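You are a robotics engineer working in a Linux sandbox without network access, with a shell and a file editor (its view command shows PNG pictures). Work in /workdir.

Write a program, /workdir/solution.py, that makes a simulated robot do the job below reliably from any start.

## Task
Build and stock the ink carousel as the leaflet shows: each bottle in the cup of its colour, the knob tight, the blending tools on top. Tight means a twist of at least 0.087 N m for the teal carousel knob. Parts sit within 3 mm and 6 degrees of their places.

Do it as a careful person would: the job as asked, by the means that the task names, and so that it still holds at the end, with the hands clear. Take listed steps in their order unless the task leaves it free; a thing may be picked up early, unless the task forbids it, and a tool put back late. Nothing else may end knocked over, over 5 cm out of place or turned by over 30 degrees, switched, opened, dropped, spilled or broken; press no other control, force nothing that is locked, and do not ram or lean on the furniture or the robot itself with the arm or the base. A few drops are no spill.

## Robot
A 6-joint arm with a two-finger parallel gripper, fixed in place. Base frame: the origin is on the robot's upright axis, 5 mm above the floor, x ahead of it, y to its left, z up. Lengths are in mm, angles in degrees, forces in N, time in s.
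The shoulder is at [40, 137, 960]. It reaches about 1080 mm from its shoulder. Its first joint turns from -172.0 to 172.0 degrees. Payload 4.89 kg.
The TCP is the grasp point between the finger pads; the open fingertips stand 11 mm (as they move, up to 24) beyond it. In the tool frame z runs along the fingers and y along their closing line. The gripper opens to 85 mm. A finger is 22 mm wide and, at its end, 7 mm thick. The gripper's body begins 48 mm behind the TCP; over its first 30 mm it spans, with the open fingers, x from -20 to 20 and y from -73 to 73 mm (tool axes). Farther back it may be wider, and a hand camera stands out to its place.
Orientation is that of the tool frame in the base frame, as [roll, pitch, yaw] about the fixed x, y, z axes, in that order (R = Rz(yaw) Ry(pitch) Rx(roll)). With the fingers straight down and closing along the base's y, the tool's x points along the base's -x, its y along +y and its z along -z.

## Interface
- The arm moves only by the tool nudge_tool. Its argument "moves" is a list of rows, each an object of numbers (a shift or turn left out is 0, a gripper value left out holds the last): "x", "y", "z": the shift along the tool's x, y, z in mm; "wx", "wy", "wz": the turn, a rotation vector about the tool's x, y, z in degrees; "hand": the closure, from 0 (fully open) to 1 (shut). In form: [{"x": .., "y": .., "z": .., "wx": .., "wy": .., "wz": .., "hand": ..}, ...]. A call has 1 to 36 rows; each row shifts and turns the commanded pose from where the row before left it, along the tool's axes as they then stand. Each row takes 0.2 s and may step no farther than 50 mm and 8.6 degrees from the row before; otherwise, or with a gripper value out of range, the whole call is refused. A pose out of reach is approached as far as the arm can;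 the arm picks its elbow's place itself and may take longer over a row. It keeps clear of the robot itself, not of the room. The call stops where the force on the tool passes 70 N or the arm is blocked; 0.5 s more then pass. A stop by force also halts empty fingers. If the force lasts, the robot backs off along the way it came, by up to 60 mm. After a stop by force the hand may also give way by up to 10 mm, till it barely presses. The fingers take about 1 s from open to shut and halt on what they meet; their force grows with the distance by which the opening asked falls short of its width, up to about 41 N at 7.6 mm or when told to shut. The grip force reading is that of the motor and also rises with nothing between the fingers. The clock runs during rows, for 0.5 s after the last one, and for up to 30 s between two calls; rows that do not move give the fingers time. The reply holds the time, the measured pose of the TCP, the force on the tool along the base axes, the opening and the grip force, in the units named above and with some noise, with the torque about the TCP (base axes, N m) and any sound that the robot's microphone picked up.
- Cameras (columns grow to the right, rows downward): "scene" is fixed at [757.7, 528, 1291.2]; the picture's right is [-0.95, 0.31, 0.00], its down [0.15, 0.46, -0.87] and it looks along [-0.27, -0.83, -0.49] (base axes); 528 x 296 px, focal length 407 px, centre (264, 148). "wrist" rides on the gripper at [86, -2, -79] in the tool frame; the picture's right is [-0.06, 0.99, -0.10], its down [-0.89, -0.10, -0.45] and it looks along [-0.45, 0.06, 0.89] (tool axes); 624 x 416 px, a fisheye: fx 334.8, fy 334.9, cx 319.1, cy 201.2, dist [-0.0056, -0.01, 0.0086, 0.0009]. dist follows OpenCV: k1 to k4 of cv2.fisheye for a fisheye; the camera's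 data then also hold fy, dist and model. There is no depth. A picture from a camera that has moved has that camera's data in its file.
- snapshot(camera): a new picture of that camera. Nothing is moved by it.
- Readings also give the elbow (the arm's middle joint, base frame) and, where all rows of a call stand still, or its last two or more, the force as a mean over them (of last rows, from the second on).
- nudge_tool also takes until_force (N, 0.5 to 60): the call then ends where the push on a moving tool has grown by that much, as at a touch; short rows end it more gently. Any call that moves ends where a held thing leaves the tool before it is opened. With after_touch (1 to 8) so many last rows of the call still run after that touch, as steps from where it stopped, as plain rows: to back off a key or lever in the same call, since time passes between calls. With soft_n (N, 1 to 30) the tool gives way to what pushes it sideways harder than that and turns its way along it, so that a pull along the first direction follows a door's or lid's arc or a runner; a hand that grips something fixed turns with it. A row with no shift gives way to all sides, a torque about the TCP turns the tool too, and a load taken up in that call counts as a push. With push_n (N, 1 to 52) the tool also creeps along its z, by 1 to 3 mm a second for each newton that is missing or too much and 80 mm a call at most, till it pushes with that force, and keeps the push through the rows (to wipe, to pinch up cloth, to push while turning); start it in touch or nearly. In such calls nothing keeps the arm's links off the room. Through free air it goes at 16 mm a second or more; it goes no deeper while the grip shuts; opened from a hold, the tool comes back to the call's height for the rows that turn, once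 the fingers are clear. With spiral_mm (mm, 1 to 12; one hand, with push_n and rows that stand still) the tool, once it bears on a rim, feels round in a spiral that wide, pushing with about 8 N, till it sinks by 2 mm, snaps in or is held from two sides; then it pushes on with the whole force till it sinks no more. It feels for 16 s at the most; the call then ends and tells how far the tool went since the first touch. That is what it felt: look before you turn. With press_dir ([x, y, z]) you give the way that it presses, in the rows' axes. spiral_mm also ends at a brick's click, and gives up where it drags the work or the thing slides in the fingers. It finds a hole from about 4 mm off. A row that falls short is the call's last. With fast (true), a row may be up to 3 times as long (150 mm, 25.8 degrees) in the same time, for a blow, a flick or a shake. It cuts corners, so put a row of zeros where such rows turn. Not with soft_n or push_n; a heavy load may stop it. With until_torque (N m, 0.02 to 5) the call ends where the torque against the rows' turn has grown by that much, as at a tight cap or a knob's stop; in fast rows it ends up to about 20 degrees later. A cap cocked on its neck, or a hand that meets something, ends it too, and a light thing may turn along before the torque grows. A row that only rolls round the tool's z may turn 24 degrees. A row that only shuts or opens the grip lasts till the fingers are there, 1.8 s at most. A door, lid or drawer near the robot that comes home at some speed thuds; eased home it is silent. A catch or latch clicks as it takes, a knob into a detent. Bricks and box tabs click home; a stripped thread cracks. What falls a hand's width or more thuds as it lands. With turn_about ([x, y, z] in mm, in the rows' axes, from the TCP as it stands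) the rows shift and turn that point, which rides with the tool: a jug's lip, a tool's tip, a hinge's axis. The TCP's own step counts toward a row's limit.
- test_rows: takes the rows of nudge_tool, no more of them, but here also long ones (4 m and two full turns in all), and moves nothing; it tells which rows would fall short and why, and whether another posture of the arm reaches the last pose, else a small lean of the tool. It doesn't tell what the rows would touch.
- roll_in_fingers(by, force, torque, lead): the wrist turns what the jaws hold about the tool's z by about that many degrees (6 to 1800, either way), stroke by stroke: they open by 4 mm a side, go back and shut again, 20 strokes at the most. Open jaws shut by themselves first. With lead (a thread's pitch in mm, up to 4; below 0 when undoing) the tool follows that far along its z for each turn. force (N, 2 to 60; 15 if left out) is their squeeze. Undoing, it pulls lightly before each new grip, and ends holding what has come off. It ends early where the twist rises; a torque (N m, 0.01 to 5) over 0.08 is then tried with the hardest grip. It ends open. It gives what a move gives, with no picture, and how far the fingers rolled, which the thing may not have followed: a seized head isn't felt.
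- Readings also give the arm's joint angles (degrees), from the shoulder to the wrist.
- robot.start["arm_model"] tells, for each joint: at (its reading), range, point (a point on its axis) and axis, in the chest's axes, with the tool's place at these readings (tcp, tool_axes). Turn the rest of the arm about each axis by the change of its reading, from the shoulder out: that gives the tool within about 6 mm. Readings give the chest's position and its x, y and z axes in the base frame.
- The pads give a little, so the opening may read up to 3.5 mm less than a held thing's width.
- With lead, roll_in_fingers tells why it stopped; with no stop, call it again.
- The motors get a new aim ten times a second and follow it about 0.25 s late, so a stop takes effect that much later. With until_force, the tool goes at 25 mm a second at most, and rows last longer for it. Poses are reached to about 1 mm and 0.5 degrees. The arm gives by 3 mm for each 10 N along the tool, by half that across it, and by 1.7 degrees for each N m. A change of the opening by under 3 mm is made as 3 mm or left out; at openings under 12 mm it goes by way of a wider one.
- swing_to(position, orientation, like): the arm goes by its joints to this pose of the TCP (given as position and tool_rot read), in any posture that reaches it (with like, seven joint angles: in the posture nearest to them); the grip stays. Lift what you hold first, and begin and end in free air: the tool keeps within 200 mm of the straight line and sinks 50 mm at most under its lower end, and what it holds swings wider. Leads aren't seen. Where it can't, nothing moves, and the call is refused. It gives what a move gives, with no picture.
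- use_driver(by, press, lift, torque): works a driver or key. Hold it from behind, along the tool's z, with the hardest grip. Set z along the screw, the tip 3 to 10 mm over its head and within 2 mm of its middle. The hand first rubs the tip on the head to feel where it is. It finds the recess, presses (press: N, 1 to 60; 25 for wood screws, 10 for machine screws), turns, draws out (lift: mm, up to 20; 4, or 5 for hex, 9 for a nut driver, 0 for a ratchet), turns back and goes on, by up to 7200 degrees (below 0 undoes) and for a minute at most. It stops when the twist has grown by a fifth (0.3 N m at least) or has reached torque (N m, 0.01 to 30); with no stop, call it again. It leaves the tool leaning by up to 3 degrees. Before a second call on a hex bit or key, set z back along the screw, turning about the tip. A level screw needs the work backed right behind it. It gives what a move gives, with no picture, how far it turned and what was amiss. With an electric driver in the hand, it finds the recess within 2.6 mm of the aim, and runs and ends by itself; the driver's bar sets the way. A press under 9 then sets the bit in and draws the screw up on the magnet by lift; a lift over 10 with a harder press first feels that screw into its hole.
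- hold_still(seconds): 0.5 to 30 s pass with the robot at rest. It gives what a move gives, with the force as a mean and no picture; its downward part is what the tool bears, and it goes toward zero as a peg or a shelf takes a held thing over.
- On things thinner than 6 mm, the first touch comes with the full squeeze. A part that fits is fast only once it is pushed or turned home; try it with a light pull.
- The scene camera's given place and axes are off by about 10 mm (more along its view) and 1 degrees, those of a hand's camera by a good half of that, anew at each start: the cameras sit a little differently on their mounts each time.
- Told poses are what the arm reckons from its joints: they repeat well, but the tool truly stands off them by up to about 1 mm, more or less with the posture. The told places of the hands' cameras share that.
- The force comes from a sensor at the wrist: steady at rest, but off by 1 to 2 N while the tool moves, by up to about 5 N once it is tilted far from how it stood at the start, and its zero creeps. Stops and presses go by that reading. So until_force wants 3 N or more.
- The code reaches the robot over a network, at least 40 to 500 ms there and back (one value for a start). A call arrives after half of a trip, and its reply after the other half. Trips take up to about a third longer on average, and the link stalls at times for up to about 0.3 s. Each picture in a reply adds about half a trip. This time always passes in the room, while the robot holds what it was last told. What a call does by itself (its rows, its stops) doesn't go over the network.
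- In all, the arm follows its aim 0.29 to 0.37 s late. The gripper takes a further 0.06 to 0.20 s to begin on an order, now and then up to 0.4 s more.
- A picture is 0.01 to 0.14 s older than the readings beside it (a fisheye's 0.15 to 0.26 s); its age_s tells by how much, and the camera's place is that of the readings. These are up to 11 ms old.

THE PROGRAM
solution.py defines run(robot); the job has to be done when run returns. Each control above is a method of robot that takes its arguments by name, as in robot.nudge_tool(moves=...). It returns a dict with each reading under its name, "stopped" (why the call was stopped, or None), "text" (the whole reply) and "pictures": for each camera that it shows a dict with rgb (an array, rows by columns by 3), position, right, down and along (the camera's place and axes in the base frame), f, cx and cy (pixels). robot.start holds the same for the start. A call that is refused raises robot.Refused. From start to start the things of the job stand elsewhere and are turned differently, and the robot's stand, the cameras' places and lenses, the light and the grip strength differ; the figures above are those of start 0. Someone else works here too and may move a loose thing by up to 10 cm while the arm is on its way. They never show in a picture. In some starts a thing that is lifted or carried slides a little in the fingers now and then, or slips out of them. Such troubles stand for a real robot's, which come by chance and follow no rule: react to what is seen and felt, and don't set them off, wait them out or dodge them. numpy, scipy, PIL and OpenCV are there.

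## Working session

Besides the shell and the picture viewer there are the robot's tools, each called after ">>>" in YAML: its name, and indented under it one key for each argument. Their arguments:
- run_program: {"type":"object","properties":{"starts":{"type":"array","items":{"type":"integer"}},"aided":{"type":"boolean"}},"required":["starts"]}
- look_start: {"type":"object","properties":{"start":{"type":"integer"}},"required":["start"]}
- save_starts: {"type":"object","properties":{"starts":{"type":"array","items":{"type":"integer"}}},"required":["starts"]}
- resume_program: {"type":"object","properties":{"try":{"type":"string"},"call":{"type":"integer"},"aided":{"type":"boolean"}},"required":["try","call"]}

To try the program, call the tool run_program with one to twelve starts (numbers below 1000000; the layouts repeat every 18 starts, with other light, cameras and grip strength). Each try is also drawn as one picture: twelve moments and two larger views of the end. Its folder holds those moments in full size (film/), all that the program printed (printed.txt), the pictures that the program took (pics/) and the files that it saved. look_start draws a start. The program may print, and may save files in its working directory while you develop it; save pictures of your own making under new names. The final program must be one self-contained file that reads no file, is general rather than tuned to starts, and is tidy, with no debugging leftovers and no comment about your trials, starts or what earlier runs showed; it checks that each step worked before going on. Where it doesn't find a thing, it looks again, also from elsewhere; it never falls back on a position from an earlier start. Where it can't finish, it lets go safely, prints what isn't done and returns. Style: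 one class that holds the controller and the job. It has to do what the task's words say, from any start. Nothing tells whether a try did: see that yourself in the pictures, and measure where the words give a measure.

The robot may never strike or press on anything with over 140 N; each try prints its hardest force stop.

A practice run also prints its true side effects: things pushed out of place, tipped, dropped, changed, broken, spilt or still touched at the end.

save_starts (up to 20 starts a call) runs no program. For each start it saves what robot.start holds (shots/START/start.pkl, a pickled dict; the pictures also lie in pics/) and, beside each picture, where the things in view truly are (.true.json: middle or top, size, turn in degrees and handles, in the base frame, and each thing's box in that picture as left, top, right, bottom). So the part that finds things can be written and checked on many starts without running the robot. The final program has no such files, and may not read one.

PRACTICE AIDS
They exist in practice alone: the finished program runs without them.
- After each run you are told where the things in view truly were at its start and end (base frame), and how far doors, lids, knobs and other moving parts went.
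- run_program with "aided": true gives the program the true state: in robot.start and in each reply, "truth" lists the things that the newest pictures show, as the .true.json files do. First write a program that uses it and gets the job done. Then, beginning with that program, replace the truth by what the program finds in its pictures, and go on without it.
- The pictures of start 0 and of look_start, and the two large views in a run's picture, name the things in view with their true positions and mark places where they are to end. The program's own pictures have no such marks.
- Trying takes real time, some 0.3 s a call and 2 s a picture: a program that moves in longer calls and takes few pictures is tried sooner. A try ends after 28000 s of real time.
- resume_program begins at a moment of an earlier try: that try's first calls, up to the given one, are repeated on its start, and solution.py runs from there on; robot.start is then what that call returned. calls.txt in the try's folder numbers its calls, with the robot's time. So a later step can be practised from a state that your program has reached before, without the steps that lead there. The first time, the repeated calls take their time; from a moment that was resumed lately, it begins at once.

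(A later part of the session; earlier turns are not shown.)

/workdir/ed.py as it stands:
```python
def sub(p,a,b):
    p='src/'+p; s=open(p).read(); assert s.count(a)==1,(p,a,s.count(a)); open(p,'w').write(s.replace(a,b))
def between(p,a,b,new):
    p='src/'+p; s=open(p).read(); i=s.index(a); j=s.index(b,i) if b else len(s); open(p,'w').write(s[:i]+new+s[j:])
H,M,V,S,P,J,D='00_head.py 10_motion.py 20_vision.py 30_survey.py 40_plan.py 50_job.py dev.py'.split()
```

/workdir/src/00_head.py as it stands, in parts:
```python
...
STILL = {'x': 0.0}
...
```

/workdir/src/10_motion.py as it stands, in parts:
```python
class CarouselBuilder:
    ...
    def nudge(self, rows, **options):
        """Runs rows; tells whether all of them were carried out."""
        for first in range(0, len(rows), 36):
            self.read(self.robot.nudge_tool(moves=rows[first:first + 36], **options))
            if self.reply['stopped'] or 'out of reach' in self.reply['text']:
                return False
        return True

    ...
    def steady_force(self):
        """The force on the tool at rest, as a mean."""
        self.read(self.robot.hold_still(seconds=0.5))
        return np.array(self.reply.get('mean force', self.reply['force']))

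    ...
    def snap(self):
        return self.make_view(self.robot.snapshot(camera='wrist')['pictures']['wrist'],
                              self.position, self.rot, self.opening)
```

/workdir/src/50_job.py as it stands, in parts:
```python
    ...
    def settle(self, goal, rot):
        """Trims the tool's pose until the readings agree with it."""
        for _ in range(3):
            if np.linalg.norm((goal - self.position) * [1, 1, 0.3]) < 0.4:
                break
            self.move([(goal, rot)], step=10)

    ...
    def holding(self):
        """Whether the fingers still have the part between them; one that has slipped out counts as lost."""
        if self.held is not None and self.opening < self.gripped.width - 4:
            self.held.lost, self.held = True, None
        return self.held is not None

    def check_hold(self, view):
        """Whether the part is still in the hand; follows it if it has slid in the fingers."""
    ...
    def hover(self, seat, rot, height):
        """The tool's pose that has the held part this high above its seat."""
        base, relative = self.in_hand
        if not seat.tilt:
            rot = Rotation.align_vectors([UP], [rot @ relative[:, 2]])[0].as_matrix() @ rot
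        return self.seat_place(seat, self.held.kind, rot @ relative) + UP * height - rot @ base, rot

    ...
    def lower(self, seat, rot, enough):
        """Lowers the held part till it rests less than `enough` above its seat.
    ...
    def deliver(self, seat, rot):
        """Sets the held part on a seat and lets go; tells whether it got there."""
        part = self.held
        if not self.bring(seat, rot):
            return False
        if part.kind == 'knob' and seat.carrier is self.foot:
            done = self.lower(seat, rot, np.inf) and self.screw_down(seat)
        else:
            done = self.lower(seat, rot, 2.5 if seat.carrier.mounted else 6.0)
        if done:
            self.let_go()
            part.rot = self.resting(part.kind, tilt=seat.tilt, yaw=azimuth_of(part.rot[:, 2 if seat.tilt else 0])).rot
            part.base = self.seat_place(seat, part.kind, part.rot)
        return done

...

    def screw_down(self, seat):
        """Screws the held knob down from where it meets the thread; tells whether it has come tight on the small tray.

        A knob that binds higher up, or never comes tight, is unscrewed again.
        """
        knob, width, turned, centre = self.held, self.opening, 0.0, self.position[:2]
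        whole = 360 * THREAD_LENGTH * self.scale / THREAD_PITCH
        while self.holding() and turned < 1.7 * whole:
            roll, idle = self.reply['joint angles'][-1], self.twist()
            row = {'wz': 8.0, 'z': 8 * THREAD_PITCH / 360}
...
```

```bash
cd /workdir
python - <<'E'
from ed import *
sub(J,"done = self.lower(seat, rot, np.inf) and self.screw_down(seat)","done = self.catch_thread(seat, rot) and self.screw_down(seat)")
sub(J,'''    def screw_down(self, seat):
''','''    def catch_thread(self, seat, rot):
        """Starts the held knob on the post's end; tells whether the thread then holds it against a light pull."""
        for spiral in (0, 3, 4, 5):
            if not self.lower(seat, rot, np.inf):
                break
            if spiral:
                self.nudge([STILL] * 3, push_n=8, spiral_mm=spiral)
            self.nudge([{'wz': 8.0}] * 5, push_n=3, until_torque=0.1)
            if not self.nudge([{'z': -1.0}] * 6 + [STILL, STILL], until_force=4):
                return self.holding()
            self.settle(*self.hover(seat, rot, seat.entry * self.scale + 7))
            if not self.check_hold(self.snap()):
                break
        return False

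    def screw_down(self, seat):
''')
sub(M,"self.reply.get('mean force', self.reply['force'])","self.reply['mean force']")
E
grep -c "steady.*False" runs/024*/log.txt; cat src/20_vision.py
```

```text
runs/024_start13/log.txt:0
runs/024_start15/log.txt:0
runs/024_start16/log.txt:0
runs/024_start18/log.txt:0
runs/024_start5/log.txt:0
runs/024_start6/log.txt:0
    # ---------------------------------------------------------------- shapes

    @staticmethod
    def lathe(section, centre):
        """Faces and edges of the solid that a half section sweeps out about an upright axis."""
        corners = np.array([c[:2] for c in section], float)
        points, materials = [], []
        for a, b, corner in zip(corners, corners[1:], section):
            count = int(np.ceil(np.linalg.norm(b - a) / 5))
            points += list(np.linspace(a, b, count, endpoint=False))
            materials += [corner[2]] * count
        points, materials = np.array(points + [corners[-1]]), np.array(materials)
        count = int(24 + points[:, 0].max())
        step = 2 * np.pi / count

        def sweep(rz, shift=0.0):
            a = (np.arange(count) + shift) * step
            return np.stack([np.outer(rz[:, 0], np.cos(a)), np.outer(rz[:, 0], np.sin(a)),
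                             np.outer(rz[:, 1], np.ones(count))], -1).reshape(-1, 3)

        start, run = points[:-1], np.diff(points, axis=0)
        middle, normal = start + run / 2, unit(run[:, ::-1] * [1, -1])
        before = np.roll(normal, 1, axis=0)
        line = ((normal * before).sum(1) < 0.3) & ((run * before).sum(1) < 0)
        line |= (materials != np.roll(materials, 1)) & (materials != 'shoulder')
        return dict(
            face=sweep(middle) + centre, normal=sweep(normal), material=np.repeat(materials, count),
            area=np.repeat(np.linalg.norm(run, axis=1) * middle[:, 0] * step, count),
            edge=np.r_[sweep(start), sweep(middle, 0.5)] + centre,
            along=np.r_[np.cross(UP, sweep(start)) * step, sweep(run, 0.5)],
            left=np.r_[sweep(before), sweep(normal)], right=np.r_[sweep(normal), sweep(normal, 1)],
            line=np.r_[np.repeat(line, count), np.zeros(len(run) * count, bool)])

    def build_shape(self, kind):
        """A kind's mesh, with a map of the distance to its section (four cells to the mm)."""
        section = SECTIONS[kind]
        pieces = [self.lathe(section, 0.0)]
        if kind in CUPS:
            count, circle, inner, outer, floor, rim = CUPS[kind]
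            for i in range(count):
                cup = [(r, z, 'cup %d' % i) for r, z in
                       ((inner, floor), (outer, floor), (outer, rim), (inner, rim), (inner, floor))]
                pieces.append(self.lathe(cup, turn(UP * 360 * i / count)[:, 0] * circle))
        shape = Record(**{key: np.concatenate([p[key] for p in pieces]) for key in pieces[0]})
        corners = np.array([c[:2] for c in section], float)
        shape.radius, shape.height = corners.max(0)
        solid = np.zeros((int(shape.height + 80) * 4, int(shape.radius + 40) * 4), np.uint8)
        cv2.fillPoly(solid, [np.round((corners + [0, 40]) * 4).astype(np.int32)], 1)
        shape.distance = (cv2.distanceTransform(1 - solid, cv2.DIST_L2, 5)
                          - cv2.distanceTransform(solid, cv2.DIST_L2, 5)) / 4
        return shape

    def distance(self, part, points):
        """How far points are from a part: below 0 inside it, and about 40 mm at most."""
        local = (points - part.base) @ part.rot / self.scale
        radius, z = np.hypot(local[..., 0], local[..., 1]), local[..., 2]
        table = self.shapes[part.kind].distance
        gap = table[np.clip((z + 40) * 4 + 0.5, 0, table.shape[0] - 1).astype(int),
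                    np.minimum(radius * 4 + 0.5, table.shape[1] - 1).astype(int)]
        if part.kind in CUPS:
            count, circle, inner, outer, _, rim = CUPS[part.kind]
            half = np.pi / count
            angle = (np.arctan2(local[..., 1], local[..., 0]) + half) % (2 * half) - half
            off = np.hypot(radius * np.cos(angle) - circle, radius * np.sin(angle))
            gap = np.minimum(gap, np.maximum(np.maximum(inner - off, off - outer), np.maximum(z - rim, -z)))
        return gap * self.scale

    @staticmethod
    def upright(part):
        return part.rot[2, 2] > 0.85

    @staticmethod
    def lying(part):
        return abs(part.rot[2, 2]) <= 0.85

    def surface(self, part):
        return self.shapes[part.kind].edge[::7] @ part.rot.T * self.scale + part.base

    def middle(self, part):
        return part.base + part.rot[:, 2] * self.shapes[part.kind].height * self.scale / 2

    def rise(self, part):
        """How far a part's lowest point is above the table."""
        return self.surface(part)[:, 2].min() - self.table

    def apart(self, part, other):
        """The level distance between the middles of two parts."""
        return np.linalg.norm((self.middle(part) - self.middle(other))[:2])

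    def footprint(self, part, other):
        """The radius round a part that the middle of another can't be in, if both rest at one height."""
        return 0.87 * self.shapes[part.kind].radius * self.scale * (abs(self.rise(part) - self.rise(other)) < 3)

    # ---------------------------------------------------------------- camera

    def make_view(self, picture, position, rot, opening):
        """A wrist picture with the pose that it was taken from."""
        view = Record(rgb=np.asarray(picture['rgb']), told_position=np.array(picture['position'], float),
                      told_axes=np.array([picture[k] for k in ('right', 'down', 'along')], float).T,
                      focal=np.array([picture['f'], picture['fy']]), dist=picture['dist'],
                      centre=np.array([picture['cx'], picture['cy']]), tool=(position, rot, opening))
        view.smooth = cv2.GaussianBlur(view.rgb.astype(np.float32), (0, 0), 0.7)
        self.mount_view(view)
        return view

    def mount_view(self, view):
        """Applies the measured camera mount to a view and masks the hand in it."""
        view.eye, view.axes = self.camera(view, self.mount)
        position, rot, opening = view.tool
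        free = np.ones(view.rgb.shape[:2], np.uint8)
        for low, high in self.finger_boxes(opening):
            corners = self.box_points(low, high, 12) @ rot.T + position
            cv2.fillConvexPoly(free, cv2.convexHull(self.project(view, corners).astype(np.int32)), 0)
        view.free = cv2.erode(free, np.ones((7, 7), np.uint8), borderValue=0).astype(np.float32)

    @staticmethod
    def camera(view, mount):
        return view.told_position + view.told_axes @ mount[:3], view.told_axes @ turn(mount[3:])

    @staticmethod
    def distortion(view, angle):
        return np.polyval(list(view.dist)[::-1] + [1.0], angle ** 2)

    def project(self, view, points, mount=None):
        eye, axes = (view.eye, view.axes) if mount is None else self.camera(view, mount)
        local = (points - eye) @ axes
        angle = np.arctan2(np.hypot(local[..., 0], local[..., 1]), local[..., 2])[..., None]
        return view.centre + view.focal * unit(local[..., :2]) * angle * self.distortion(view, angle)

    def rays(self, view, pixels):
        """Directions of pixels, in the camera's axes."""
        flat = (pixels - view.centre) / view.focal
        angle = seen = np.linalg.norm(flat, axis=-1, keepdims=True)
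        for _ in range(6):
            angle = seen / self.distortion(view, angle)
        return np.concatenate([unit(flat) * np.sin(angle), np.cos(angle)], -1)

    def calibrate_by_features(self, views):
        """Finds how the camera sits on its bracket from features that several views share."""
        sift = cv2.SIFT_create(1200, contrastThreshold=0.02, enable_precise_upscale=True)
        found = [sift.detectAndCompute(cv2.cvtColor(v.rgb, cv2.COLOR_RGB2GRAY), v.free.astype(np.uint8))
                 for v in views]
        pairs = []
        for i, (points_i, looks_i) in enumerate(found):
            for j, (points_j, looks_j) in enumerate(found[:i]):
                if min(len(points_i), len(points_j)) > 1 and 40 < np.linalg.norm(views[i].eye - views[j].eye) < 500:
                    pairs += [(i, j) + points_i[a.queryIdx].pt + points_j[a.trainIdx].pt
                              for a, b in cv2.BFMatcher().knnMatch(looks_i, looks_j, k=2)
                              if a.distance < 0.7 * b.distance and points_i[a.queryIdx].size < 8]
        if len(pairs) < 50:
            raise RuntimeError('the pictures show too little to calibrate the camera')
        pairs = np.array(pairs)
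        first, second = pairs[:, :2].astype(int).T
        rays = self.rays(views[0], pairs[:, 2:4]), self.rays(views[0], pairs[:, 4:6])

        def misses(mount):
            eyes, axes = map(np.array, zip(*[self.camera(v, mount) for v in views]))
            u, v = np.einsum('nij,nj->ni', axes[first], rays[0]), np.einsum('nij,nj->ni', axes[second], rays[1])
            plane_u, plane_v = np.cross(eyes[first] - eyes[second], u), np.cross(eyes[first] - eyes[second], v)
            return views[0].focal[0] * (plane_u * v).sum(1) / np.sqrt((plane_u ** 2 + plane_v ** 2).sum(1))

        for limit in (15, 5, 2, 1.2):
            keep = abs(misses(self.mount)) < limit
            self.mount = least_squares(lambda m: misses(m)[keep], self.mount, loss='cauchy', f_scale=limit / 4).x
        for view in views:
            self.mount_view(view)

    # ---------------------------------------------------------------- outlines

    def unhidden(self, points, eye, parts):
        """Which of the points no part hides from the eye."""
        rays, clear = unit(eye - points), np.ones(len(points), bool)
        for part in parts:
            shape = self.shapes[part.kind]
            size = np.hypot(shape.radius, shape.height / 2) * self.scale
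            offset = self.middle(part) - points
            nearest = (offset * rays).sum(1)
            half = np.sqrt(np.maximum(size ** 2 - (offset ** 2).sum(1) + nearest ** 2, 0))
            hit = np.flatnonzero(clear & (half > 0) & (nearest + half > 0))
            begin, end = np.maximum(nearest - half, 0.6)[hit, None], (nearest + half)[hit, None]
            steps = begin + (end - begin) * np.linspace(0, 1, int(16 + size / 3)) ** 1.5
            clear[hit] = (self.distance(part, points[hit, None] + rays[hit, None] * steps[..., None]) > -0.6).all(1)
        return clear

    def outline(self, part, eye, others=()):
        """The lines of a part that show from the eye: points, and the stretch of line that each stands for."""
        shape = self.shapes[part.kind]
        sight = (eye - part.base) @ part.rot / self.scale - shape.edge
        left, right = (sight * shape.left).sum(1) > 0, (sight * shape.right).sum(1) > 0
        chosen = (left != right) | (left & shape.line)
        points = shape.edge[chosen] @ part.rot.T * self.scale + part.base
        keep = self.unhidden(points, eye, [part, *others])
        return points[keep], shape.along[chosen][keep] @ part.rot.T * self.scale

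    def outline_in(self, part, view, others=()):
        """The outline's points within a view, with their pixels, normals and lengths there."""
        points, along = self.outline(part, view.eye, others)
        pixels = self.project(view, points)
        run = (self.project(view, points + along * 0.01) - pixels) * 100
        length = np.linalg.norm(run, axis=1)
        keep = (sample(view.free, pixels) > 0.9) & (length > 0.05)
        return points[keep], pixels[keep], unit(run[keep, ::-1] * [1, -1]), length[keep]

    @staticmethod
    def edge_field(image):
        """Edge direction (as twice its angle) times a strength that levels off at 1, in two channels."""
        level = np.log(image + 40)
        gx, gy = cv2.Sobel(level, -1, 1, 0, scale=1 / 8), cv2.Sobel(level, -1, 0, 1, scale=1 / 8)
        xx, yy, xy = (gx * gx).sum(2), (gy * gy).sum(2), (gx * gy).sum(2)
        return np.dstack([xx - yy, 2 * xy]) / (xx + yy + 0.045 ** 2)[..., None]

    def support(self, part, views, others=(), shifts=np.zeros(3)):
        """How well edges in the views follow the part's outline (0 to 1), and the outline's length in pixels.

        Given rows of shifts, it tells the first for each of them.
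        """
        total = length = 0.0
        for view in views:
            if not hasattr(view, 'edges'):
                view.edges = self.edge_field(view.smooth)
            points, _, normal, lengths = self.outline_in(part, view, others)
            field = sample(view.edges, self.project(view, points + shifts[..., None, :]))
            x, y = normal.T
            total += (field[..., 0] * (x * x - y * y) + field[..., 1] * 2 * x * y) @ lengths
            length += lengths.sum()
        return total / (length + 10), length

    def match_edges(self, part, view, reach, others=()):
        """Pairs outline points with edges of the view that lie about `reach` pixels off at most."""
        points, pixels, normal, length = self.outline_in(part, view, others)
        offsets = np.arange(-2.5 * reach - 1.5, 2.5 * reach + 1.6, 0.25)
        line = pixels[:, None] + normal[:, None] * offsets[:, None]
        side = (normal[:, ::-1] * [1, -1])[:, None]
        colour = sum(sample(view.smooth, line + k * side) for k in (-1, 0, 1)) / 3
        light = colour ** 2 / (2 * colour.mean(1, keepdims=True) + 1)
        slope = np.linalg.norm(light[:, 6:] - light[:, :-6], axis=2)
        offsets, middle = offsets[4:-4], slope[:, 1:-1]
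        merit = ((middle > slope[:, :-2]) & (middle >= slope[:, 2:]) & (middle > 6)) * np.sqrt(middle)
        best = (merit * np.exp(-0.5 * (offsets / reach) ** 2)).argmax(1)
        strength = merit[np.arange(len(best)), best] ** 2
        weight = np.sqrt(np.minimum(length, 6) / 3 * strength / (strength + 20))
        return (points - part.base) @ part.rot / self.scale, pixels + normal * offsets[best, None], normal, weight

    @staticmethod
    def soften(misses, scale):
        """Residuals whose squares add up to a Cauchy loss."""
        return np.sign(misses) * scale * np.sqrt(np.log1p((misses / scale) ** 2))

    def fit(self, group, views, freedom, others=(), reaches=(3, 2, 1.3, 1), pivot=None):
        """Copies of a group of parts, moved as one so that their outlines lie on the views' edges.

        Each row of `freedom` is a motion they may make (shift, turn about the pivot), as large as is likely.
        """
        pivot = self.middle(group[0]) if pivot is None else pivot

        def moved(x):
            motion = x @ freedom
            rot = turn(motion[3:])
            return [placed(part, pivot + rot @ (part.base - pivot) + motion[:3], rot @ part.rot) for part in group]

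        def residuals(x):
            now, rows = moved(x), [x * 1.5]
            for i, view, (local, pixels, normal, weight) in matches:
                seen = self.project(view, local @ now[i].rot.T * self.scale + now[i].base)
                rows.append(weight * self.soften(((seen - pixels) * normal).sum(1), reach / 2))
            return np.concatenate(rows)

        x = np.zeros(len(freedom))
        for reach in reaches:
            parts = moved(x)
            matches = [(i, view, self.match_edges(part, view, reach, [*parts[:i], *parts[i + 1:], *others]))
                       for i, part in enumerate(parts) for view in views]
            x = least_squares(residuals, x, method='lm', max_nfev=6 * (len(x) + 1)).x
        return moved(x)

    def on_table(self, part, rise=0.0):
        """The motions of a part that stays on its support, whose height may be in doubt by `rise`."""
        freedom = np.diag([4.0, 4.0, rise, 0, 0, 4.0 * (part.kind in CUPS or self.lying(part))])
        return freedom[freedom.any(1)]

    def calibrate_by_parts(self, views, parts, reaches):
        """Adjusts the camera mount, table height, size of the kit and places of standing parts together."""
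        yawing = np.array([part.kind in CUPS for part in parts])

        def residuals(x):
            rows = [x[:3] / 4, x[3:6] * 3, x[6:] / 100]
            dx, dy, yaw = x[8:].reshape(-1, 3).T
            bases = np.array([part.base for part in parts]) + np.c_[dx, dy, np.full(len(dx), x[6])]
            for view, (owner, offsets, pixels, normal, weight) in matches:
                offsets = offsets + np.cross(UP, offsets) * np.radians(yaw * yawing)[owner, None]
                seen = self.project(view, bases[owner] + offsets * (self.scale + x[7] / 100), self.mount + x[:6])
                rows.append(weight * self.soften(((seen - pixels) * normal).sum(1), reach / 2))
            return np.concatenate(rows)

        for reach in reaches:
            matches = []
            for view in views:
                found = []
                for i, part in enumerate(parts):
                    if self.showing(part, [view]):
                        local, *rest = self.match_edges(part, view, reach)
                        found.append((np.full(len(local), i), local @ part.rot.T, *rest))
                if found:
                    matches.append((view, [np.concatenate(column) for column in zip(*found)]))
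            x = least_squares(residuals, np.zeros(8 + 3 * len(parts)), method='lm',
                              max_nfev=4 * (9 + 3 * len(parts))).x
            self.mount, self.table, self.scale = self.mount + x[:6], self.table + x[6], self.scale + x[7] / 100
            for part, (dx, dy, yaw) in zip(parts, x[8:].reshape(-1, 3)):
                part.base, part.rot = part.base + [dx, dy, x[6]], turn(UP * yaw) @ part.rot
            for view in views:
                self.mount_view(view)

    def showing(self, part, views):
        """The views that show a part's place, and not at a glancing angle."""
        return [view for view in views if unit(view.eye - part.base)[2] > 0.55
                and sample(view.free, self.project(view, part.base[None]))[0] > 0.5]

    # ---------------------------------------------------------------- searching the table

    def polar_edges(self, view):
        """The view's edges on the table's plane, by distance and bearing from the spot below the camera.

        Entry [d, b] holds the whole circle at distance d, beginning at bearing b.
        """
        if getattr(view, 'polar_height', None) != self.table:
            view.cell = (view.eye[2] - self.table) / 360
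            x, y = np.meshgrid(*[np.arange(-RANGES, RANGES + 1, 8) * view.cell] * 2)
            pixels = self.project(view, np.dstack([x + view.eye[0], y + view.eye[1], np.full(x.shape, self.table)]))
            pixels = sample(pixels.astype(np.float32), np.dstack(np.meshgrid(*[np.arange(2 * RANGES) / 8] * 2)))
            plan = self.edge_field(sample(view.smooth, pixels)) * sample(view.free, pixels)[..., None]
            bearing = np.exp(2j * np.pi * np.arange(BEARINGS) / BEARINGS).astype(np.complex64)
            spots = np.arange(RANGES)[:, None] * bearing
            field = sample(cv2.GaussianBlur(plan, (0, 0), 0.8), np.dstack([spots.real, spots.imag]) + RANGES)
            field = (field[..., 0] + 1j * field[..., 1]) / bearing ** 2
            view.polar, view.polar_height = np.round(field.view(np.float32) * 127).astype(np.int8), self.table
        field = np.tile((view.polar / np.float32(127)).view(np.complex64), 2)
        return np.lib.stride_tricks.sliding_window_view(field, BEARINGS, axis=1)

    def resting(self, kind, place=(0, 0), tilt=0.0, yaw=0.0, rise=0.0):
        """A part that rests on the table, or on a ledge `rise` above it, with its middle over a place."""
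        rot = turn(UP * yaw) @ turn([0, tilt, 0])
        shape = self.shapes[kind]
        base = np.r_[np.subtract(place[:2], rot[:2, 2] * shape.height * self.scale / 2),
                     self.table + rise - (shape.edge @ rot[2]).min() * self.scale]
        return Record(kind=kind, name=kind, base=base, rot=rot, mounted=False, lost=False)

    @staticmethod
    def swung(model, yaw, place=(0, 0)):
        """A copy of a part that lies over the origin, turned about the vertical and moved over a place."""
        return placed(model, turn(UP * yaw) @ model.base + np.r_[place, 0], turn(UP * yaw) @ model.rot)

    def likeness_maps(self, model, yaws, views, grid):
        """For each yaw and each place of a grid, how well the views' edges fit the model there."""
        total, weight = np.zeros((len(yaws),) + grid.shape, np.float32), np.zeros(grid.shape, np.float32)
        height, templates = self.middle(model)[2], {}
        for view in views:
            polar, drop = self.polar_edges(view), view.eye[2] - self.table
            scores = np.zeros((len(yaws), RANGES // 2, BEARINGS), np.float32)
            for k, yaw in enumerate(yaws):
                for row in range(RANGES // 2):
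                    key = (k, round(row * view.cell / 6) * 12, round(drop / 20) * 20)
                    if key not in templates:
                        points, along = self.outline(self.swung(model, yaw), np.r_[-key[1], 0, self.table + key[2]])
                        seen = np.cumsum(np.linalg.norm(np.cross(along, [-key[1], 0, key[2]]), axis=1))
                        pick = np.searchsorted(seen / seen[-1], np.arange(0.5, 56) / 56)
                        templates[key] = np.array([points[pick], points[pick] + along[pick] / 10]).T
                    x, y, z = templates[key]
                    spot, beside = ((x / view.cell + 2 * row + 1j * y / view.cell) * drop / (view.eye[2] - z)).T
                    if abs(spot).max() > RANGES - 1:
                        break
                    fits = -np.exp(-2j * np.angle((beside - spot) / spot)).astype(np.complex64) / len(spot)
                    scores[k, row] = (fits @ polar[np.round(abs(spot)).astype(int), np.round(
                        np.angle(spot) * BEARINGS / (2 * np.pi)).astype(int) % BEARINGS]).real
            place = grid - complex(*view.eye[:2])
            near = abs(place) < (row - 1) * 2 * view.cell
            place = place[near]
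            pixels = self.project(view, np.c_[grid[near].real, grid[near].imag, np.full(len(place), height)])
            share = np.clip(sample(cv2.blur(view.free, (41, 41), borderType=0), pixels) * 3 - 2, 0, 1)
            where = np.c_[np.angle(place) / (2 * np.pi) % 1 * (BEARINGS - 1), abs(place) / (2 * view.cell)]
            found = np.array([sample(s, where) for s in scores])
            lead = np.round(np.degrees(np.angle(place)) / (yaws[1] if len(yaws) > 1 else 1)).astype(int)
            total[:, near] += share * np.take_along_axis(found, (np.arange(len(yaws))[:, None] - lead) % len(yaws), 0)
            weight[near] += share
        total /= weight + 0.3
        return total

    def candidates(self, model, views, count, others, area=WORKSPACE):
        """The poses within an area where the views' edges fit the model best."""
        low, high = area
        grid = (np.arange(low[0], high[0], 2) + 1j * np.arange(low[1], high[1], 2)[:, None]).astype(np.complex64)
        if self.lying(model):
            yaws = np.arange(0, 360, 10.0)
        else:
            yaws = np.arange(12) * 30 / CUPS[model.kind][0] if model.kind in CUPS else [0.0]
        maps = self.likeness_maps(model, yaws, views, grid)
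        best, found = maps.max(0), []
        for other in others:
            best[abs(grid - complex(*self.middle(other)[:2])) < self.footprint(other, model)] = 0
        while len(found) < count and best.max() > 0.05:
            row, column = np.unravel_index(best.argmax(), best.shape)
            place = grid[row, column]
            found.append(self.swung(model, yaws[maps[:, row, column].argmax()], (place.real, place.imag)))
            found[-1].merit = float(best.max())
            cv2.circle(best, (int(column), int(row)), 6, 0, -1)
        return found

    def colours(self, part, views, others=()):
        """The median colour of each of the part's materials."""
        shape = self.shapes[part.kind]
        faces, normals = shape.face @ part.rot.T * self.scale + part.base, shape.normal @ part.rot.T
        values, names = [np.zeros((0, 3))], [shape.material[:0]]
        for view in views:
            area = np.cumsum(shape.area * np.maximum((normals * unit(view.eye - faces)).sum(1) - 0.15, 0))
            pick = np.searchsorted(area / area[-1], np.linspace(0.001, 0.999, int(12 * shape.radius)))
            pixels = self.project(view, faces[pick])
            keep = self.unhidden(faces[pick], view.eye, [part, *others]) & (sample(view.free, pixels) > 0.9)
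            values.append(np.log(sample(view.smooth, pixels[keep]) + 8) - self.table_colour(view, part))
            names.append(shape.material[pick][keep])
        values, names = np.concatenate(values) @ OPPONENTS, np.concatenate(names)
        return {name: np.median(values[names == name], axis=0) for name in set(names)}

    def mismatch(self, part, view, shifts, earlier, earlier_view):
        """For each shift of a part, how much its surface in a view differs from that in an earlier one."""
        shape = self.shapes[part.kind]
        faces, old = (shape.face @ pose.rot.T * self.scale + pose.base for pose in (part, earlier))
        area = shape.area * (shape.normal @ part.rot.T * unit(view.eye - faces)).sum(1)
        keep = (area > 0) & self.unhidden(faces, view.eye, [part])
        pixels, old_pixels = self.project(view, faces[keep] + shifts[:, None]), self.project(earlier_view, old[keep])
        weight = area[keep] * sample(view.free, pixels) * sample(earlier_view.free, old_pixels) + 1e-9
        weight /= weight.sum(1, keepdims=True)
        change = np.log((sample(view.smooth, pixels) + 20) / (sample(earlier_view.smooth, old_pixels) + 20))
        change = (change - (change * weight[..., None]).sum(1, keepdims=True)) @ OPPONENTS * [0.6, 1, 1]
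        return np.sqrt((weight * np.minimum((change ** 2).sum(2), 0.25)).sum(1))

    def table_colour(self, view, part):
        """The colour of the table round a part, which stands for the light there."""
        inner = self.shapes[part.kind].radius + 15 + min(3 * (part.base[2] - self.table), 130)
        ring = np.exp(1j * np.arange(200) * 2.4) * np.linspace(inner, inner + 75, 200)
        pixels = self.project(view, np.c_[ring.real + part.base[0], ring.imag + part.base[1], np.full(200, self.table)])
        showing = sample(view.free, pixels) > 0.9
        values = np.log((sample(view.smooth, pixels[showing]) if showing.any() else view.smooth[view.free > 0]) + 8)
        values = values[values.mean(1) > np.percentile(values.mean(1), 85) - 0.6]
        return np.median(values, axis=0)

    # ---------------------------------------------------------------- the hand's shape

    @staticmethod
    def fingertip(opening):
        """How far the fingertips stand beyond the TCP."""
        return float(np.interp(opening, (0, 26, 34, 43, 60, 75, 85), (24.3, 24, 23.3, 22.2, 18.8, 14.6, 10.8)))

    @staticmethod
    def box_points(low, high, spacing):
        """Points on the surface of a box."""
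        axes = [np.linspace(a, b, int(np.ceil(abs(b - a) / spacing)) + 1) for a, b in zip(low, high)]
        points = np.stack(np.meshgrid(*axes), -1).reshape(-1, 3)
        return points[(np.isclose(points, low) | np.isclose(points, high)).any(1)]

    def finger_boxes(self, opening):
        """Boxes in the tool frame that cover both fingers and their linkage."""
        tip, half = self.fingertip(opening), opening / 2
        boxes = [((-11, half, tip - 8), (11, half + 7.5, tip)),
                 ((-11, half, tip - 40), (11, half + 13, tip - 8)),
                 ((-11, half + 2, tip - 52), (11, half + 31, tip - 40)),
                 ((-20, half * 0.8 + 2, -55), (20, half + 13, tip - 45)),
                 ((-14, half + 10, -55), (14, max(half + 33, 48), tip - 52)),
                 ((-20, 8, -90), (20, max(half + 30, 66), -55))]
        return [(np.multiply(low, (1, side, 1)), np.multiply(high, (1, side, 1)))
                for low, high in boxes for side in (1, -1)]
```

```bash
cd /workdir && cat src/30_survey.py
```

```text
    # ---------------------------------------------------------------- taking stock

    def look_from(self, eye, rot):
        """A view from this camera place, reached high over everything; None if the arm can't get there."""
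        goal = eye - rot @ CAMERA_IN_TOOL
        way = [(np.r_[self.position[:2], max(self.position[2], goal[2] - 60)], self.rot), (goal, rot)]
        apart = wrap(azimuth_of(goal) - azimuth_of(self.position))
        if abs(apart) > 50:
            between = azimuth_of(self.position) + apart / 2
            way.insert(1, (polar(600, between, goal[2]), pointing(between)))
        return self.snap() if self.reachable(way) and self.move(way) else None

    def survey(self, shift):
        """Views of the whole table: a near arc that looks outward and a far arc that looks down."""
        scene = self.robot.start['pictures']['scene']
        eye, along = np.array(scene['position']), np.array(scene['along'])
        centre = azimuth_of(eye + along * (self.table - eye[2]) / along[2]) + shift
        ends = max(centre - 55, LAST_AZIMUTH), centre + 55
        stops = [(540, a, a + skew, pitch) for a, skew, pitch in
                 zip(np.linspace(*ends, 6), (0, -40, 40, -40, 40, -20), (-10, 5, 5, 5, 5, -10))]
        stops += [(850, a, a + 130, -20) for a in np.linspace(ends[1] - 8, ends[0] - 3, 6)]
        if azimuth_of(self.position) > centre:
            stops = stops[5::-1] + stops[:5:-1]
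        views = []
        for radius, azimuth, heading, pitch in stops:
            for retreat in (0, 6, 12):
                view = self.look_from(polar(radius, azimuth + retreat, self.table + 415), pointing(heading + retreat, pitch))
                if view is not None:
                    views.append(view)
                    break
        return views

    def overlaps(self, part, others):
        """Whether a part would take up room that another has."""
        points = self.surface(part)
        return any(self.apart(part, other) < self.footprint(other, part)
                   or self.distance(other, points).min() < -2.5 for other in others)

    def coloured_right(self, part, views, others=()):
        """Whether the part's place shows the colour of its chief material; None if that is out of sight."""
        material, centre, spread = LOOKS[part.kind]
        seen = self.colours(part, views, others).get(material)
        return None if seen is None else bool(np.linalg.norm((seen - centre) / spread) < 1)

    def find(self, models, views, count, others, area=WORKSPACE):
        """Up to `count` parts that the views show resting like the models, apart from the others; the surest first."""
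        found = []
        for model in models:
            perched = self.rise(model) > 2
            freedom = np.diag([4.0, 4, 4, 10, 10, 4]) if perched else self.on_table(model)
            reaches = (10, 10, 7, 7, 5, 3, 2, 1.3, 1) if perched and model.kind in CUPS else (2, 1.3, 1)
            for guess in self.candidates(model, views, count + (2 if model.kind in CUPS else 8), others, area):
                showing = self.showing(guess, views)
                if showing and (perched or not self.overlaps(guess, others)):
                    part = self.fit([guess], showing, freedom, others, reaches)[0]
                    part.merit = self.support(part, showing, others)[0]
                    if part.merit > SURE_SUPPORT[part.kind] and self.coloured_right(part, showing, others):
                        found.append(part)
        chosen = []
        for part in sorted(found, key=lambda p: -p.merit):
            if len(chosen) < count and not self.overlaps(part, [*others, *chosen]):
                chosen.append(part)
        return chosen

    def measure_table(self, views):
        """Finds the table's height and the kit's size from the tall parts, which look much alike at any size."""
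        trials = []
        for self.table in TABLE_HEIGHTS:
            parts = []
            for kind, count in (('spacer', 1), ('tool', 3), ('bottle', 7)):
                parts += self.candidates(self.resting(kind), views, count, parts)
            trials.append((sum(part.merit for part in parts), self.table, parts))
        _, self.table, parts = max(trials, key=lambda trial: trial[0])
        self.calibrate_by_parts(views, parts, (3, 2, 1.3))

    def find_all(self, views):
        """Adds the parts that aren't known yet; tells whether the kit is complete."""
        for toppled, (kind, count) in product((False, True), KIT.items()):
            wanted = count - len(self.of_kind(kind))
            if wanted:
                models = [self.resting(kind, tilt=tilt) for tilt in (TOPPLED_TILTS.get(kind, ()) if toppled else (0,))]
                self.parts += self.find(models, views, wanted, self.parts)
        return len(self.parts) == sum(KIT.values())

    def of_kind(self, kind):
        return [part for part in self.parts if part.kind == kind]

    def others(self, *parts):
        """The parts whose places are known, but for these."""
        return [other for other in self.parts if not other.lost and not any(other is part for part in parts)]

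    @staticmethod
    def name_inks(colours):
        """Gives each colour the name of an ink, no name twice."""
        misses = (np.array(colours)[:, None] - np.array(list(INKS.values()))) * HUE
        return [list(INKS)[i] for i in linear_sum_assignment((misses ** 2).sum(2))[1]]

    def ink_of(self, bottle, views):
        seen = self.colours(bottle, self.showing(bottle, views) or views, self.others(bottle))
        return seen.get('shoulder', seen.get('ink', np.zeros(3)))

    def name_cups(self, tray, views):
        seen = self.colours(tray, self.showing(tray, views) or views, self.others(tray))
        return self.name_inks([seen.get('cup %d' % i, np.zeros(3)) + [0.2, 0, 0] for i in range(len(INKS))])

    def take_stock(self):
        """Finds and names every part of the kit."""
        views = []
        for shift in (0, 14, -14):
            views += self.survey(shift)
            self.parts = []
            self.calibrate_by_features(views)
            self.measure_table(views)
            if self.find_all(views[-12:]) or self.find_all(views):
                break
        else:
            raise RuntimeError('not found: ' + ', '.join(k for k in KIT if len(self.of_kind(k)) < KIT[k]))
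        self.calibrate_by_parts(views, self.parts, (1.3, 1))
        bottles, (tray,), (self.foot,) = map(self.of_kind, ('bottle', 'large tray', 'foot'))
        colours = [self.ink_of(bottle, views) for bottle in bottles]
        for bottle, colour, ink in zip(bottles, colours, self.name_inks(colours)):
            bottle.colour, bottle.ink, bottle.name = colour, ink, ink + ' bottle'
        tray.cups = self.name_cups(tray, views)
        self.foot.mounted = True
        places = [part.base[:2] for part in self.parts]
        self.work_area = ConvexHull(places).equations
        self.open_area = ConvexHull(places + [polar(350, azimuth_of(p) + a)[:2] for p in places for a in (-40, 40)]).equations

    # ---------------------------------------------------------------- keeping track

    def look_at(self, point, aside=0.0):
        """A view of a point from above with the hand empty; `aside` moves the camera round the robot, in mm."""
        radius = np.hypot(*point[:2])
        for retreat in (0, 50, 100, 160):
            eye = polar(np.clip(radius - 60, 470 + retreat / 2, 800 - retreat),
                        max(azimuth_of(point) + np.degrees(aside / radius), LAST_AZIMUTH - 5 + retreat / 12),
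                        self.clear_height() + 115)
            ahead = point - eye + polar(25, azimuth_of(point))
            heading = azimuth_of(point) + np.clip(wrap(azimuth_of(ahead) - azimuth_of(point)), -70, 70)
            slant = np.degrees(np.arctan2(ahead @ polar(1, heading), -ahead[2]))
            view = self.look_from(eye, pointing(heading, slant - 24))
            if view is not None:
                return view
        raise RuntimeError('the arm finds no place to look from')

    def carousel(self):
        return [part for part in self.parts if part.mounted]

    def in_place(self, part, view):
        """Whether the view shows the part where it is thought to be; None if too little of it is in sight."""
        others = self.others(part)
        merit, length = self.support(part, [view], others)
        if length < 30 or length < 0.35 * self.support(part, [view])[1]:
            return None
        if merit < SURE_SUPPORT[part.kind] - 0.05:
            return False
        return bool(merit > 2 * LEAST_SUPPORT) or self.coloured_right(part, [view], others)

    def refit(self, group, views, freedom, reaches=(3, 2, 1.3, 1), pivot=None):
        """Updates a group's poses from views; gives the shift of its first part."""
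        before = group[0].base
        for part, fitted in zip(group, self.fit(group, views, freedom, self.others(*group), reaches, pivot)):
            part.base, part.rot = fitted.base, fitted.rot
        return group[0].base - before

    def review(self, view, point):
        """Checks the loose parts round a point against a view and marks those that have gone."""
        for part in self.others(*self.carousel()):
            if np.linalg.norm((part.base - point)[:2]) < 230 and self.showing(part, [view]):
                pose = part.base, part.rot
                self.refit([part], [view], self.on_table(part))
                there = self.in_place(part, view)
                if not there:
                    part.base, part.rot = pose
                    part.lost = there is not None

    def recognise(self, found, views):
        """Takes a find for the lost part that it is most like, if any."""
        lost = [part for part in self.of_kind(found.kind) if part.lost]
        misses = [self.apart(part, found) / 2000 for part in lost]
        if found.kind == 'bottle':
            misses = [np.linalg.norm((part.colour - self.ink_of(found, views)) * HUE) / 0.4 for part in lost]
        if lost and min(misses) < 1:
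            part = lost[np.argmin(misses)]
            part.base, part.rot, part.lost = found.base, found.rot, False
            if part.kind == 'large tray':
                self.align_cups(part, views)

    def align_cups(self, tray, views):
        """Turns the large tray's model by whole cups till their colours are where the views show them."""
        seen = self.name_cups(tray, views)
        votes = np.bincount([(seen.index(ink) - i) % len(seen) for i, ink in enumerate(tray.cups)])
        if votes.max() >= 4:
            tray.rot = tray.rot @ turn(UP * 360 * votes.argmax() / len(seen))

    def search(self, views, area=WORKSPACE, rises=(0,)):
        """Looks for the lost parts in these views, standing or toppled, at these heights above the table."""
        for kind in KIT:
            # A tray may lie askew on top of anything.
            for heights in [(0,), (10, 22), (35, 50)] if kind in CUPS else [rises]:
                lost = sum(part.lost for part in self.of_kind(kind))
                models = [self.resting(kind, tilt=tilt, rise=rise)
                          for tilt in (0, *TOPPLED_TILTS.get(kind, ())) for rise in heights if lost]
                for found in self.find(models, views, lost + 1, self.others(), area):
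                    self.recognise(found, views)

    def look_round(self, point):
        return [self.look_at(point, aside) for aside in (-130, 0, 130)]

    def find_strays(self):
        """Looks for each lost part round where it was."""
        for part in self.parts:
            if part.lost:
                point = np.r_[self.middle(part)[:2], self.table]
                views = self.look_round(point)
                self.review(views[1], point)
                self.search(views, around(point))

    def find_lost(self, part):
        """Finds a lost part again: round where it was, on top of the trays and the foot, then on the whole table."""
        self.find_strays()
        for shift, reach in ((0, 250), (14, np.inf)):
            for carrier in self.others():
                if part.lost and part.kind not in CUPS and carrier.kind in LEDGES and self.apart(part, carrier) < reach:
                    self.search(self.look_round(carrier.base), around(carrier.base, self.shapes[carrier.kind].radius),
                                self.rise(carrier) + np.multiply(LEDGES[carrier.kind], self.scale))
            if part.lost:
                self.search(self.survey(shift))
        if part.lost:
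            raise RuntimeError('the %s is not to be found' % part.name)

    def inspect(self, part):
        """A view from above that shows a loose part where it now is."""
        for aside in (0, 0, 60, -60, 120):
            if part.lost:
                self.find_lost(part)
            view = self.look_at(self.middle(part), aside)
            self.review(view, part.base)
            if not part.lost:
                self.find_strays()
            if not part.lost:
                return view
        raise RuntimeError('the %s is not to be made out' % part.name)

    def top_tray(self):
        """The carousel's highest tray, or its foot while it has none."""
        return max((part for part in self.carousel() if part.kind in CUPS), key=lambda tray: tray.base[2], default=self.foot)

    def reseat(self):
        """Lines the carousel's parts up with its top tray."""
        self.foot.base = np.r_[self.top_tray().base[:2], self.foot.base[2]]
        for part in sorted(self.carousel(), key=lambda mounted: mounted.base[2])[1:]:
            part.base = self.seat_place(part.seat)

    def track_carousel(self, views, carrier, rise=0.0):
        """Updates the carousel's place from the outlines of the foot or a tray, and of what sits on that."""
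        group = [carrier] + [part for part in self.carousel() if part is not self.foot and part.seat.carrier is carrier]
        shift = self.refit(group, views, self.on_table(carrier, rise), (5, 3, 2, 1.3, 1))
        for part in self.others(*group):
            if part.mounted:
                part.base = part.base + shift

    def find_carousel(self):
        """Looks for the carousel round where it was, after it has been moved or its tray has spun."""
        top, point = self.top_tray(), self.middle(self.foot)
        model = placed(top, UP * top.base[2], np.eye(3))
        for found in self.candidates(model, self.look_round(point), 1, (), around(point)):
            if found.merit > 0.2:
                top.base, top.rot = found.base, found.rot
                self.reseat()

    def inspect_carousel(self, aside=0.0):
        """Looks at the carousel from above; tells whether it was found."""
        for again in range(3):
            if again:
                self.find_carousel()
            self.carousel_view = view = self.look_at(self.middle(self.foot), aside)
            self.foot.base, top = np.r_[self.foot.base[:2], self.table], self.top_tray()
            self.reseat()
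            self.track_carousel([view], top)
            if self.in_place(top, view):
                if top.kind == 'large tray':
                    self.align_cups(top, [view])
                self.reseat()
                self.review(view, self.foot.base)
                return True
        return False
```

```bash
cd /workdir && cat src/40_plan.py
```

```text
    # ---------------------------------------------------------------- planning

    def clear_height(self):
        """The height above which the hand and what it holds pass over every part."""
        return max(self.surface(part)[:, 2].max() for part in self.carousel()) + 22

    def hand_points(self, opening):
        """Points on the hand in the tool frame: those on the pads, and the rest."""
        boxes = self.finger_boxes(min(opening, FULL_OPENING)) + list(HAND_BOXES)
        return (np.concatenate([self.box_points(*box, 4) for box in boxes[:4]]),
                np.concatenate([self.box_points(*box, 8) for box in boxes[4:]]))

    @staticmethod
    def endwise(part, rot):
        return abs(part.rot[:, 2] @ rot[:, 1]) > 0.7

    def grip_width(self, part, rot):
        if self.endwise(part, rot):
            return self.shapes[part.kind].height * self.scale
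        return (GRIPS[part.kind][2] if self.upright(part) else part.grip[1]) * self.scale

    def grip_position(self, part, rot):
        """Where the TCP goes to grip a part with the tool turned so."""
        (height, depth), axis = np.multiply(GRIPS[part.kind][:2], self.scale), part.rot[:, 2]
        point, slope = part.base + axis * height, axis @ rot
        if not self.upright(part):
            point = self.middle(part) if self.endwise(part, rot) else part.base + axis * part.grip[0] * self.scale
            depth, slope = min(point[2] - self.table - 2, 10.0), rot[2]
        sine, cosine = abs(slope[[0, 2]])
        from_side = min(11.0, 0.6 * depth / max(sine, 1e-6)) if self.upright(part) or self.endwise(part, rot) else 11.0
        from_tip = (depth - from_side * sine) / cosine
        return point - rot @ [np.sign(slope[0]) * (from_side - 11), 0, self.fingertip(self.grip_width(part, rot)) - from_tip]

    def grips(self, part):
        """Families of tool orientations for gripping a part; within a family it sits alike in the hand."""
        axis = part.rot[:, 2]
        if not self.lying(part):
            lean = Rotation.align_vectors([axis * np.sign(axis[2])], [UP])[0].as_matrix()
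            return [[lean @ pointing(heading, pitch) for heading in HEADINGS] for pitch in PITCHES]
        sides = (0, 180) + (90, 270) * bool(self.shapes[part.kind].height * self.scale < FULL_OPENING - 5 and abs(axis[2]) < 0.2)
        return [[pointing(azimuth_of(axis) + side, pitch)] for side in sides for pitch in PITCHES + (54, -54)]

    def arm_cost(self, position, rot, tall_points):
        """How awkward a pose is for the arm; it is kept over the area that the parts show to be open."""
        arm = self.posture(position, rot)
        if min(arm.spare, self.posture(position + UP * 90, rot).spare) < 6 or abs(arm.roll) > 166:
            return np.inf
        corners = np.r_[[position - rot[:, 2] * 190], arm.chain]
        links = np.concatenate([np.linspace(a, b, 4) for a, b in zip(corners, corners[1:])])
        gap = min(cdist(links, tall_points).min(), links[:, 2].min() - self.table) - LINK_RADIUS
        if gap < 5:
            return np.inf
        spots = np.r_[np.array([[0, 50, -55], [0, -50, -55], [85, 0, -100], [-40, 0, -110]]) @ rot.T + position, links]
        sizes = np.r_[np.full(4, 20.0), np.full(len(links), LINK_RADIUS)]
        outside = (spots[:, :2] @ self.open_area[:, :2].T + self.open_area[:, 2]).max(1) + sizes
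        intrusion = (outside - 25 - 0.4 * (spots[:, 2] - self.table)).max()
        return (0.5 * max(intrusion, 0) + 0.6 * max(30 - gap, 0) + 0.3 * max(30 - arm.spare, 0)
                + max(-106 - arm.swing, 0) + 0.15 * max(330 - np.hypot(*arm.chain[1, :2]), 0)
                + 0.015 * abs(arm.roll) + 0.1 * max(abs(arm.roll) - 140, 0))

    def gap_above(self, points, obstacles):
        """The least gap between obstacles and points that come straight down to their places."""
        gap = 40.0
        for part in obstacles:
            shape, middle = self.shapes[part.kind], self.middle(part)
            size = np.hypot(shape.radius, shape.height / 2) * self.scale + 12
            near = points[(np.linalg.norm((points - middle)[:, :2], axis=1) < size) & (points[:, 2] < middle[2] + size)]
            if len(near):
                rises = np.arange(0, max(middle[2] + size - near[:, 2].min(), 1), 7.0)
                gap = min(gap, self.distance(part, near + rises[:, None, None] * UP).min())
        return gap

    def failed_at(self, position, rot):
        """How often much the same pose has come to nothing."""
        return sum(np.linalg.norm(position - spot) < 15 and np.trace(rot.T @ attitude) > 2.8
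                   for spot, attitude in self.failures)

    def best_pose(self, options, opening, obstacles, bound, stroke=None):
        """The cheapest of (cost, position, rot) options that is clear and in reach, if it costs less than the bound.

        With a stroke, the hand is to move on that way from the pose.
        """
        pads, rest = self.hand_points(opening)
        shifts = [np.zeros(3)] if stroke is None else np.linspace(0, stroke, 5)
        tall = np.concatenate([self.surface(part)[::4] for part in obstacles])
        tall = tall[tall[:, 2] > self.table + 50]
        options = sorted(((cost + max(self.arm_cost(position + shift, rot, tall) for shift in shifts[::4])
                           + 30 * self.failed_at(position, rot), position, rot)
                          for cost, position, rot in options), key=lambda option: option[0])
        clear, refusals = [], 0
        while refusals < 10:
            if clear and (not options or clear[0][0] <= min(options[0][0], bound)):
                cost, position, rot = clear.pop(0)
                if cost >= bound:
                    break
                if self.reachable(self.way_to(position, rot) + [(position + shifts[-1], rot)]):
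                    return Record(cost=cost, position=position, rot=rot)
                refusals += 1
            elif options and options[0][0] < bound:
                cost, position, rot = options.pop(0)
                points = np.r_[pads, rest] @ rot.T + position
                gap = min(self.gap_above(np.concatenate([points + shift for shift in shifts]), obstacles),
                          points[len(pads):, 2].min() - self.table)
                if gap > 2:
                    clear = sorted(clear + [(cost + 2.5 * max(10 - gap, 0), position, rot)], key=lambda option: option[0])
            else:
                break
        return None

    def plan_setting(self, part, position, rot, seat, obstacles, bound=WORST_COST):
        """The best pose for setting a part on a seat after gripping it at this pose."""
        axis = part.rot[:, 2] @ rot
        if self.endwise(part, rot):
            pitch = np.degrees(np.arcsin(-rot[2, 0])) if seat.tilt else np.inf
        else:
            pitch = min(wrap(np.degrees(np.arctan2(-axis[0], -axis[2])) + np.array([seat.tilt, -seat.tilt])), key=abs)
        cost = 0.2 * abs(pitch) + 3 * (pitch < -5) + 3 * abs(rot[2, 0]) + 12 * self.endwise(part, rot)
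        if abs(pitch) > seat.most_pitch or cost >= bound:
            return None
        options, base, relative = [], (part.base - position) @ rot, rot.T @ part.rot
        for heading in HEADINGS + azimuth_of(seat.carrier.rot[:, 0]):
            setting = pointing(heading, pitch)
            place = self.seat_place(seat, part.kind, setting @ relative)
            crosswise = 8 * (1 + setting @ axis @ unit(place * [1, 1, 0])) if seat.tilt else 0.0
            options.append((cost + crosswise, place - setting @ base, setting))
        return self.best_pose(options, self.grip_width(part, rot) + RELEASE_PLAY, obstacles, bound)

    def plan(self, part, seat, ignored=()):
        """The tool's orientations for taking a part and for setting it on a seat; None if there are none."""
        best, bound, obstacles = None, WORST_COST, self.others(part, *ignored)
        if self.gap_above(self.surface(part) + UP * 6, obstacles) < -1.5:
            return None
        for part.grip in [None] if self.upright(part) else TOPPLED_GRIPS[part.kind]:
            for rots in self.grips(part):
                options = [(0.0, self.grip_position(part, rot), rot) for rot in rots]
                setting = self.plan_setting(part, *options[0][1:], seat, obstacles, bound)
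                taking = setting and self.best_pose(options, self.grip_width(part, rots[0]) + GRIP_PLAY, obstacles,
                                                    bound - setting.cost)
                if taking:
                    best, bound = (taking.rot, setting.rot), taking.cost + setting.cost
            if best:
                break
        return best

    def blocker(self, part, seats):
        """A neighbour that has to go before the part can be taken to one of the seats; None if that doesn't help."""
        gaps = [(self.apart(other, part) - self.shapes[other.kind].radius, other) for other in self.others(part)
                if not other.mounted or other.kind in ('bottle', 'tool')]
        near = [other for gap, other in sorted(gaps, key=lambda pair: pair[0])[:7] if gap < 120]
        for count, other in enumerate(near, 1):
            if any(self.plan(part, seat, near[:count]) for seat in seats):
                return other
        return None

    def room_at(self, spots, part):
        """The free room round a part at each of these spots on the table."""
        room = np.linalg.norm((spots - self.foot.base)[:, :2], axis=1) - self.shapes['large tray'].radius * self.scale - 30
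        for other in self.others(part):
            room = np.minimum(room, cdist(spots[:, :2], self.surface(other)[::5, :2]).min(1))
        return room - self.shapes[part.kind].radius * self.scale

    def plan_push(self, part):
        """A pose and a stroke for the shut fingers that slide a part along the table to more room."""
        best, bound, obstacles = None, WORST_COST, self.others(part)
        points, middle = self.surface(part), self.middle(part)
        height = min(points[:, 2].max() - self.table - 1, 12.0)
        for direction in np.arange(0, 360, 12):
            along = polar(1, direction)
            way = points + np.linspace(10, PUSH_LENGTH, 7)[:, None, None] * along
            if min(self.distance(other, way).min() for other in obstacles) < -1.5:
                continue
            end = middle + along * PUSH_LENGTH
            cost = (30 - min(self.room_at(end[None], part)[0], 30) + max(np.hypot(*end[:2]) - 850, 0) / 4
                    + max((self.work_area @ np.r_[end[:2], 1]).max(), 0) / 2) / 2
            behind = np.r_[middle[:2], self.table + height] + along * (((points - middle) @ along).min() - 18)
            options = []
            for side, pitch, offset in product((90, -90), (0, 15, 27, 37), (-8, -4, 0, 4, 8)):
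                rot = pointing(direction + side, pitch)
                from_tip = (height - 1.5 - (11 - offset) * abs(rot[2, 0])) / abs(rot[2, 2])
                if from_tip > 1:
                    options.append((cost + pitch / 10 + abs(offset) / 2,
                                    behind - rot @ [offset, 0, self.fingertip(0) - from_tip], rot))
            pose = cost < bound and self.best_pose(options, 0.0, obstacles, bound, along * (PUSH_LENGTH + 10))
            if pose:
                best, bound = (pose.position, pose.rot, along * (PUSH_LENGTH + 10)), pose.cost
        return best

    @staticmethod
    def make_seat(carrier, offset, entry, tilt=0.0, most_pitch=56.0):
        """A place on a carrier, in nominal mm; a part meets the post or cup there `entry` above it."""
        return Record(carrier=carrier, offset=np.array(offset, float), entry=entry, tilt=tilt, most_pitch=most_pitch)

    def seat_place(self, seat, kind=None, rot=None):
        """Where the base of a part on this seat is."""
        place = seat.carrier.base + seat.carrier.rot @ seat.offset * self.scale
        if seat.tilt:
            return self.resting(kind, place, seat.tilt, azimuth_of(rot[:, 2])).base
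        return place

    def free_seat(self, part, tilt=0.0):
        """A roomy spot on the table within easy reach, near the part if there is a choice."""
        spots = np.array([polar(radius, azimuth, self.table) for radius in range(565, 760 if tilt else 830, 15)
                          for azimuth in np.arange(LAST_AZIMUTH, 60, 1.5)])
        spots = spots[(spots[:, :2] @ self.work_area[:, :2].T + self.work_area[:, 2]).max(1) < -25]
        away = np.linalg.norm((spots - part.base)[:, :2], axis=1)
        merit = np.minimum(self.room_at(spots, part), 90 if tilt else 60) - 0.04 * away - 100 * (away < 60)
        return self.make_seat(Record(base=spots[merit.argmax()], rot=np.eye(3), mounted=False), (0, 0, 0), 0, tilt)

    def raised(self, position, rot):
        """The pose above this one that clears all parts, drawn in toward the robot as far as its reach asks."""
        lowest = (np.concatenate(self.hand_points(self.opening)) @ rot[2]).min()
        if self.held is not None:
            lowest = min(lowest, ((self.surface(self.held) - self.position) @ self.rot @ rot[2]).min())
        position = np.r_[position[:2], max(self.clear_height() - lowest, position[2])]
        while self.posture(position, rot).spare < 12:
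            position = position - polar(8, azimuth_of(position))
        return position, rot

    def way_to(self, position, rot):
        """The poses that lead up, across and straight down to a pose."""
        ends = []
        for spot, attitude in ((self.position, self.rot), (position, rot)):
            top = self.raised(spot, attitude)
            ends.append([(np.r_[spot[:2], min(spot[2] + 90, top[0][2])], attitude), top])
        across = [ends[0][1], ends[1][1]]
        turning = abs(self.attitude(*across[0]) - self.attitude(*across[1]))[0] > 60
        if turning or abs(wrap(azimuth_of(position) - azimuth_of(self.position))) > 45:
            across = [(polar(np.clip(np.hypot(*spot[:2]), 610, 700), max(azimuth_of(spot), -65), spot[2]), attitude)
                      for spot, attitude in across]
            return ends[0] + across + ends[1][::-1] + [(position, rot)]
        return ends[0] + ends[1][::-1] + [(position, rot)]
```

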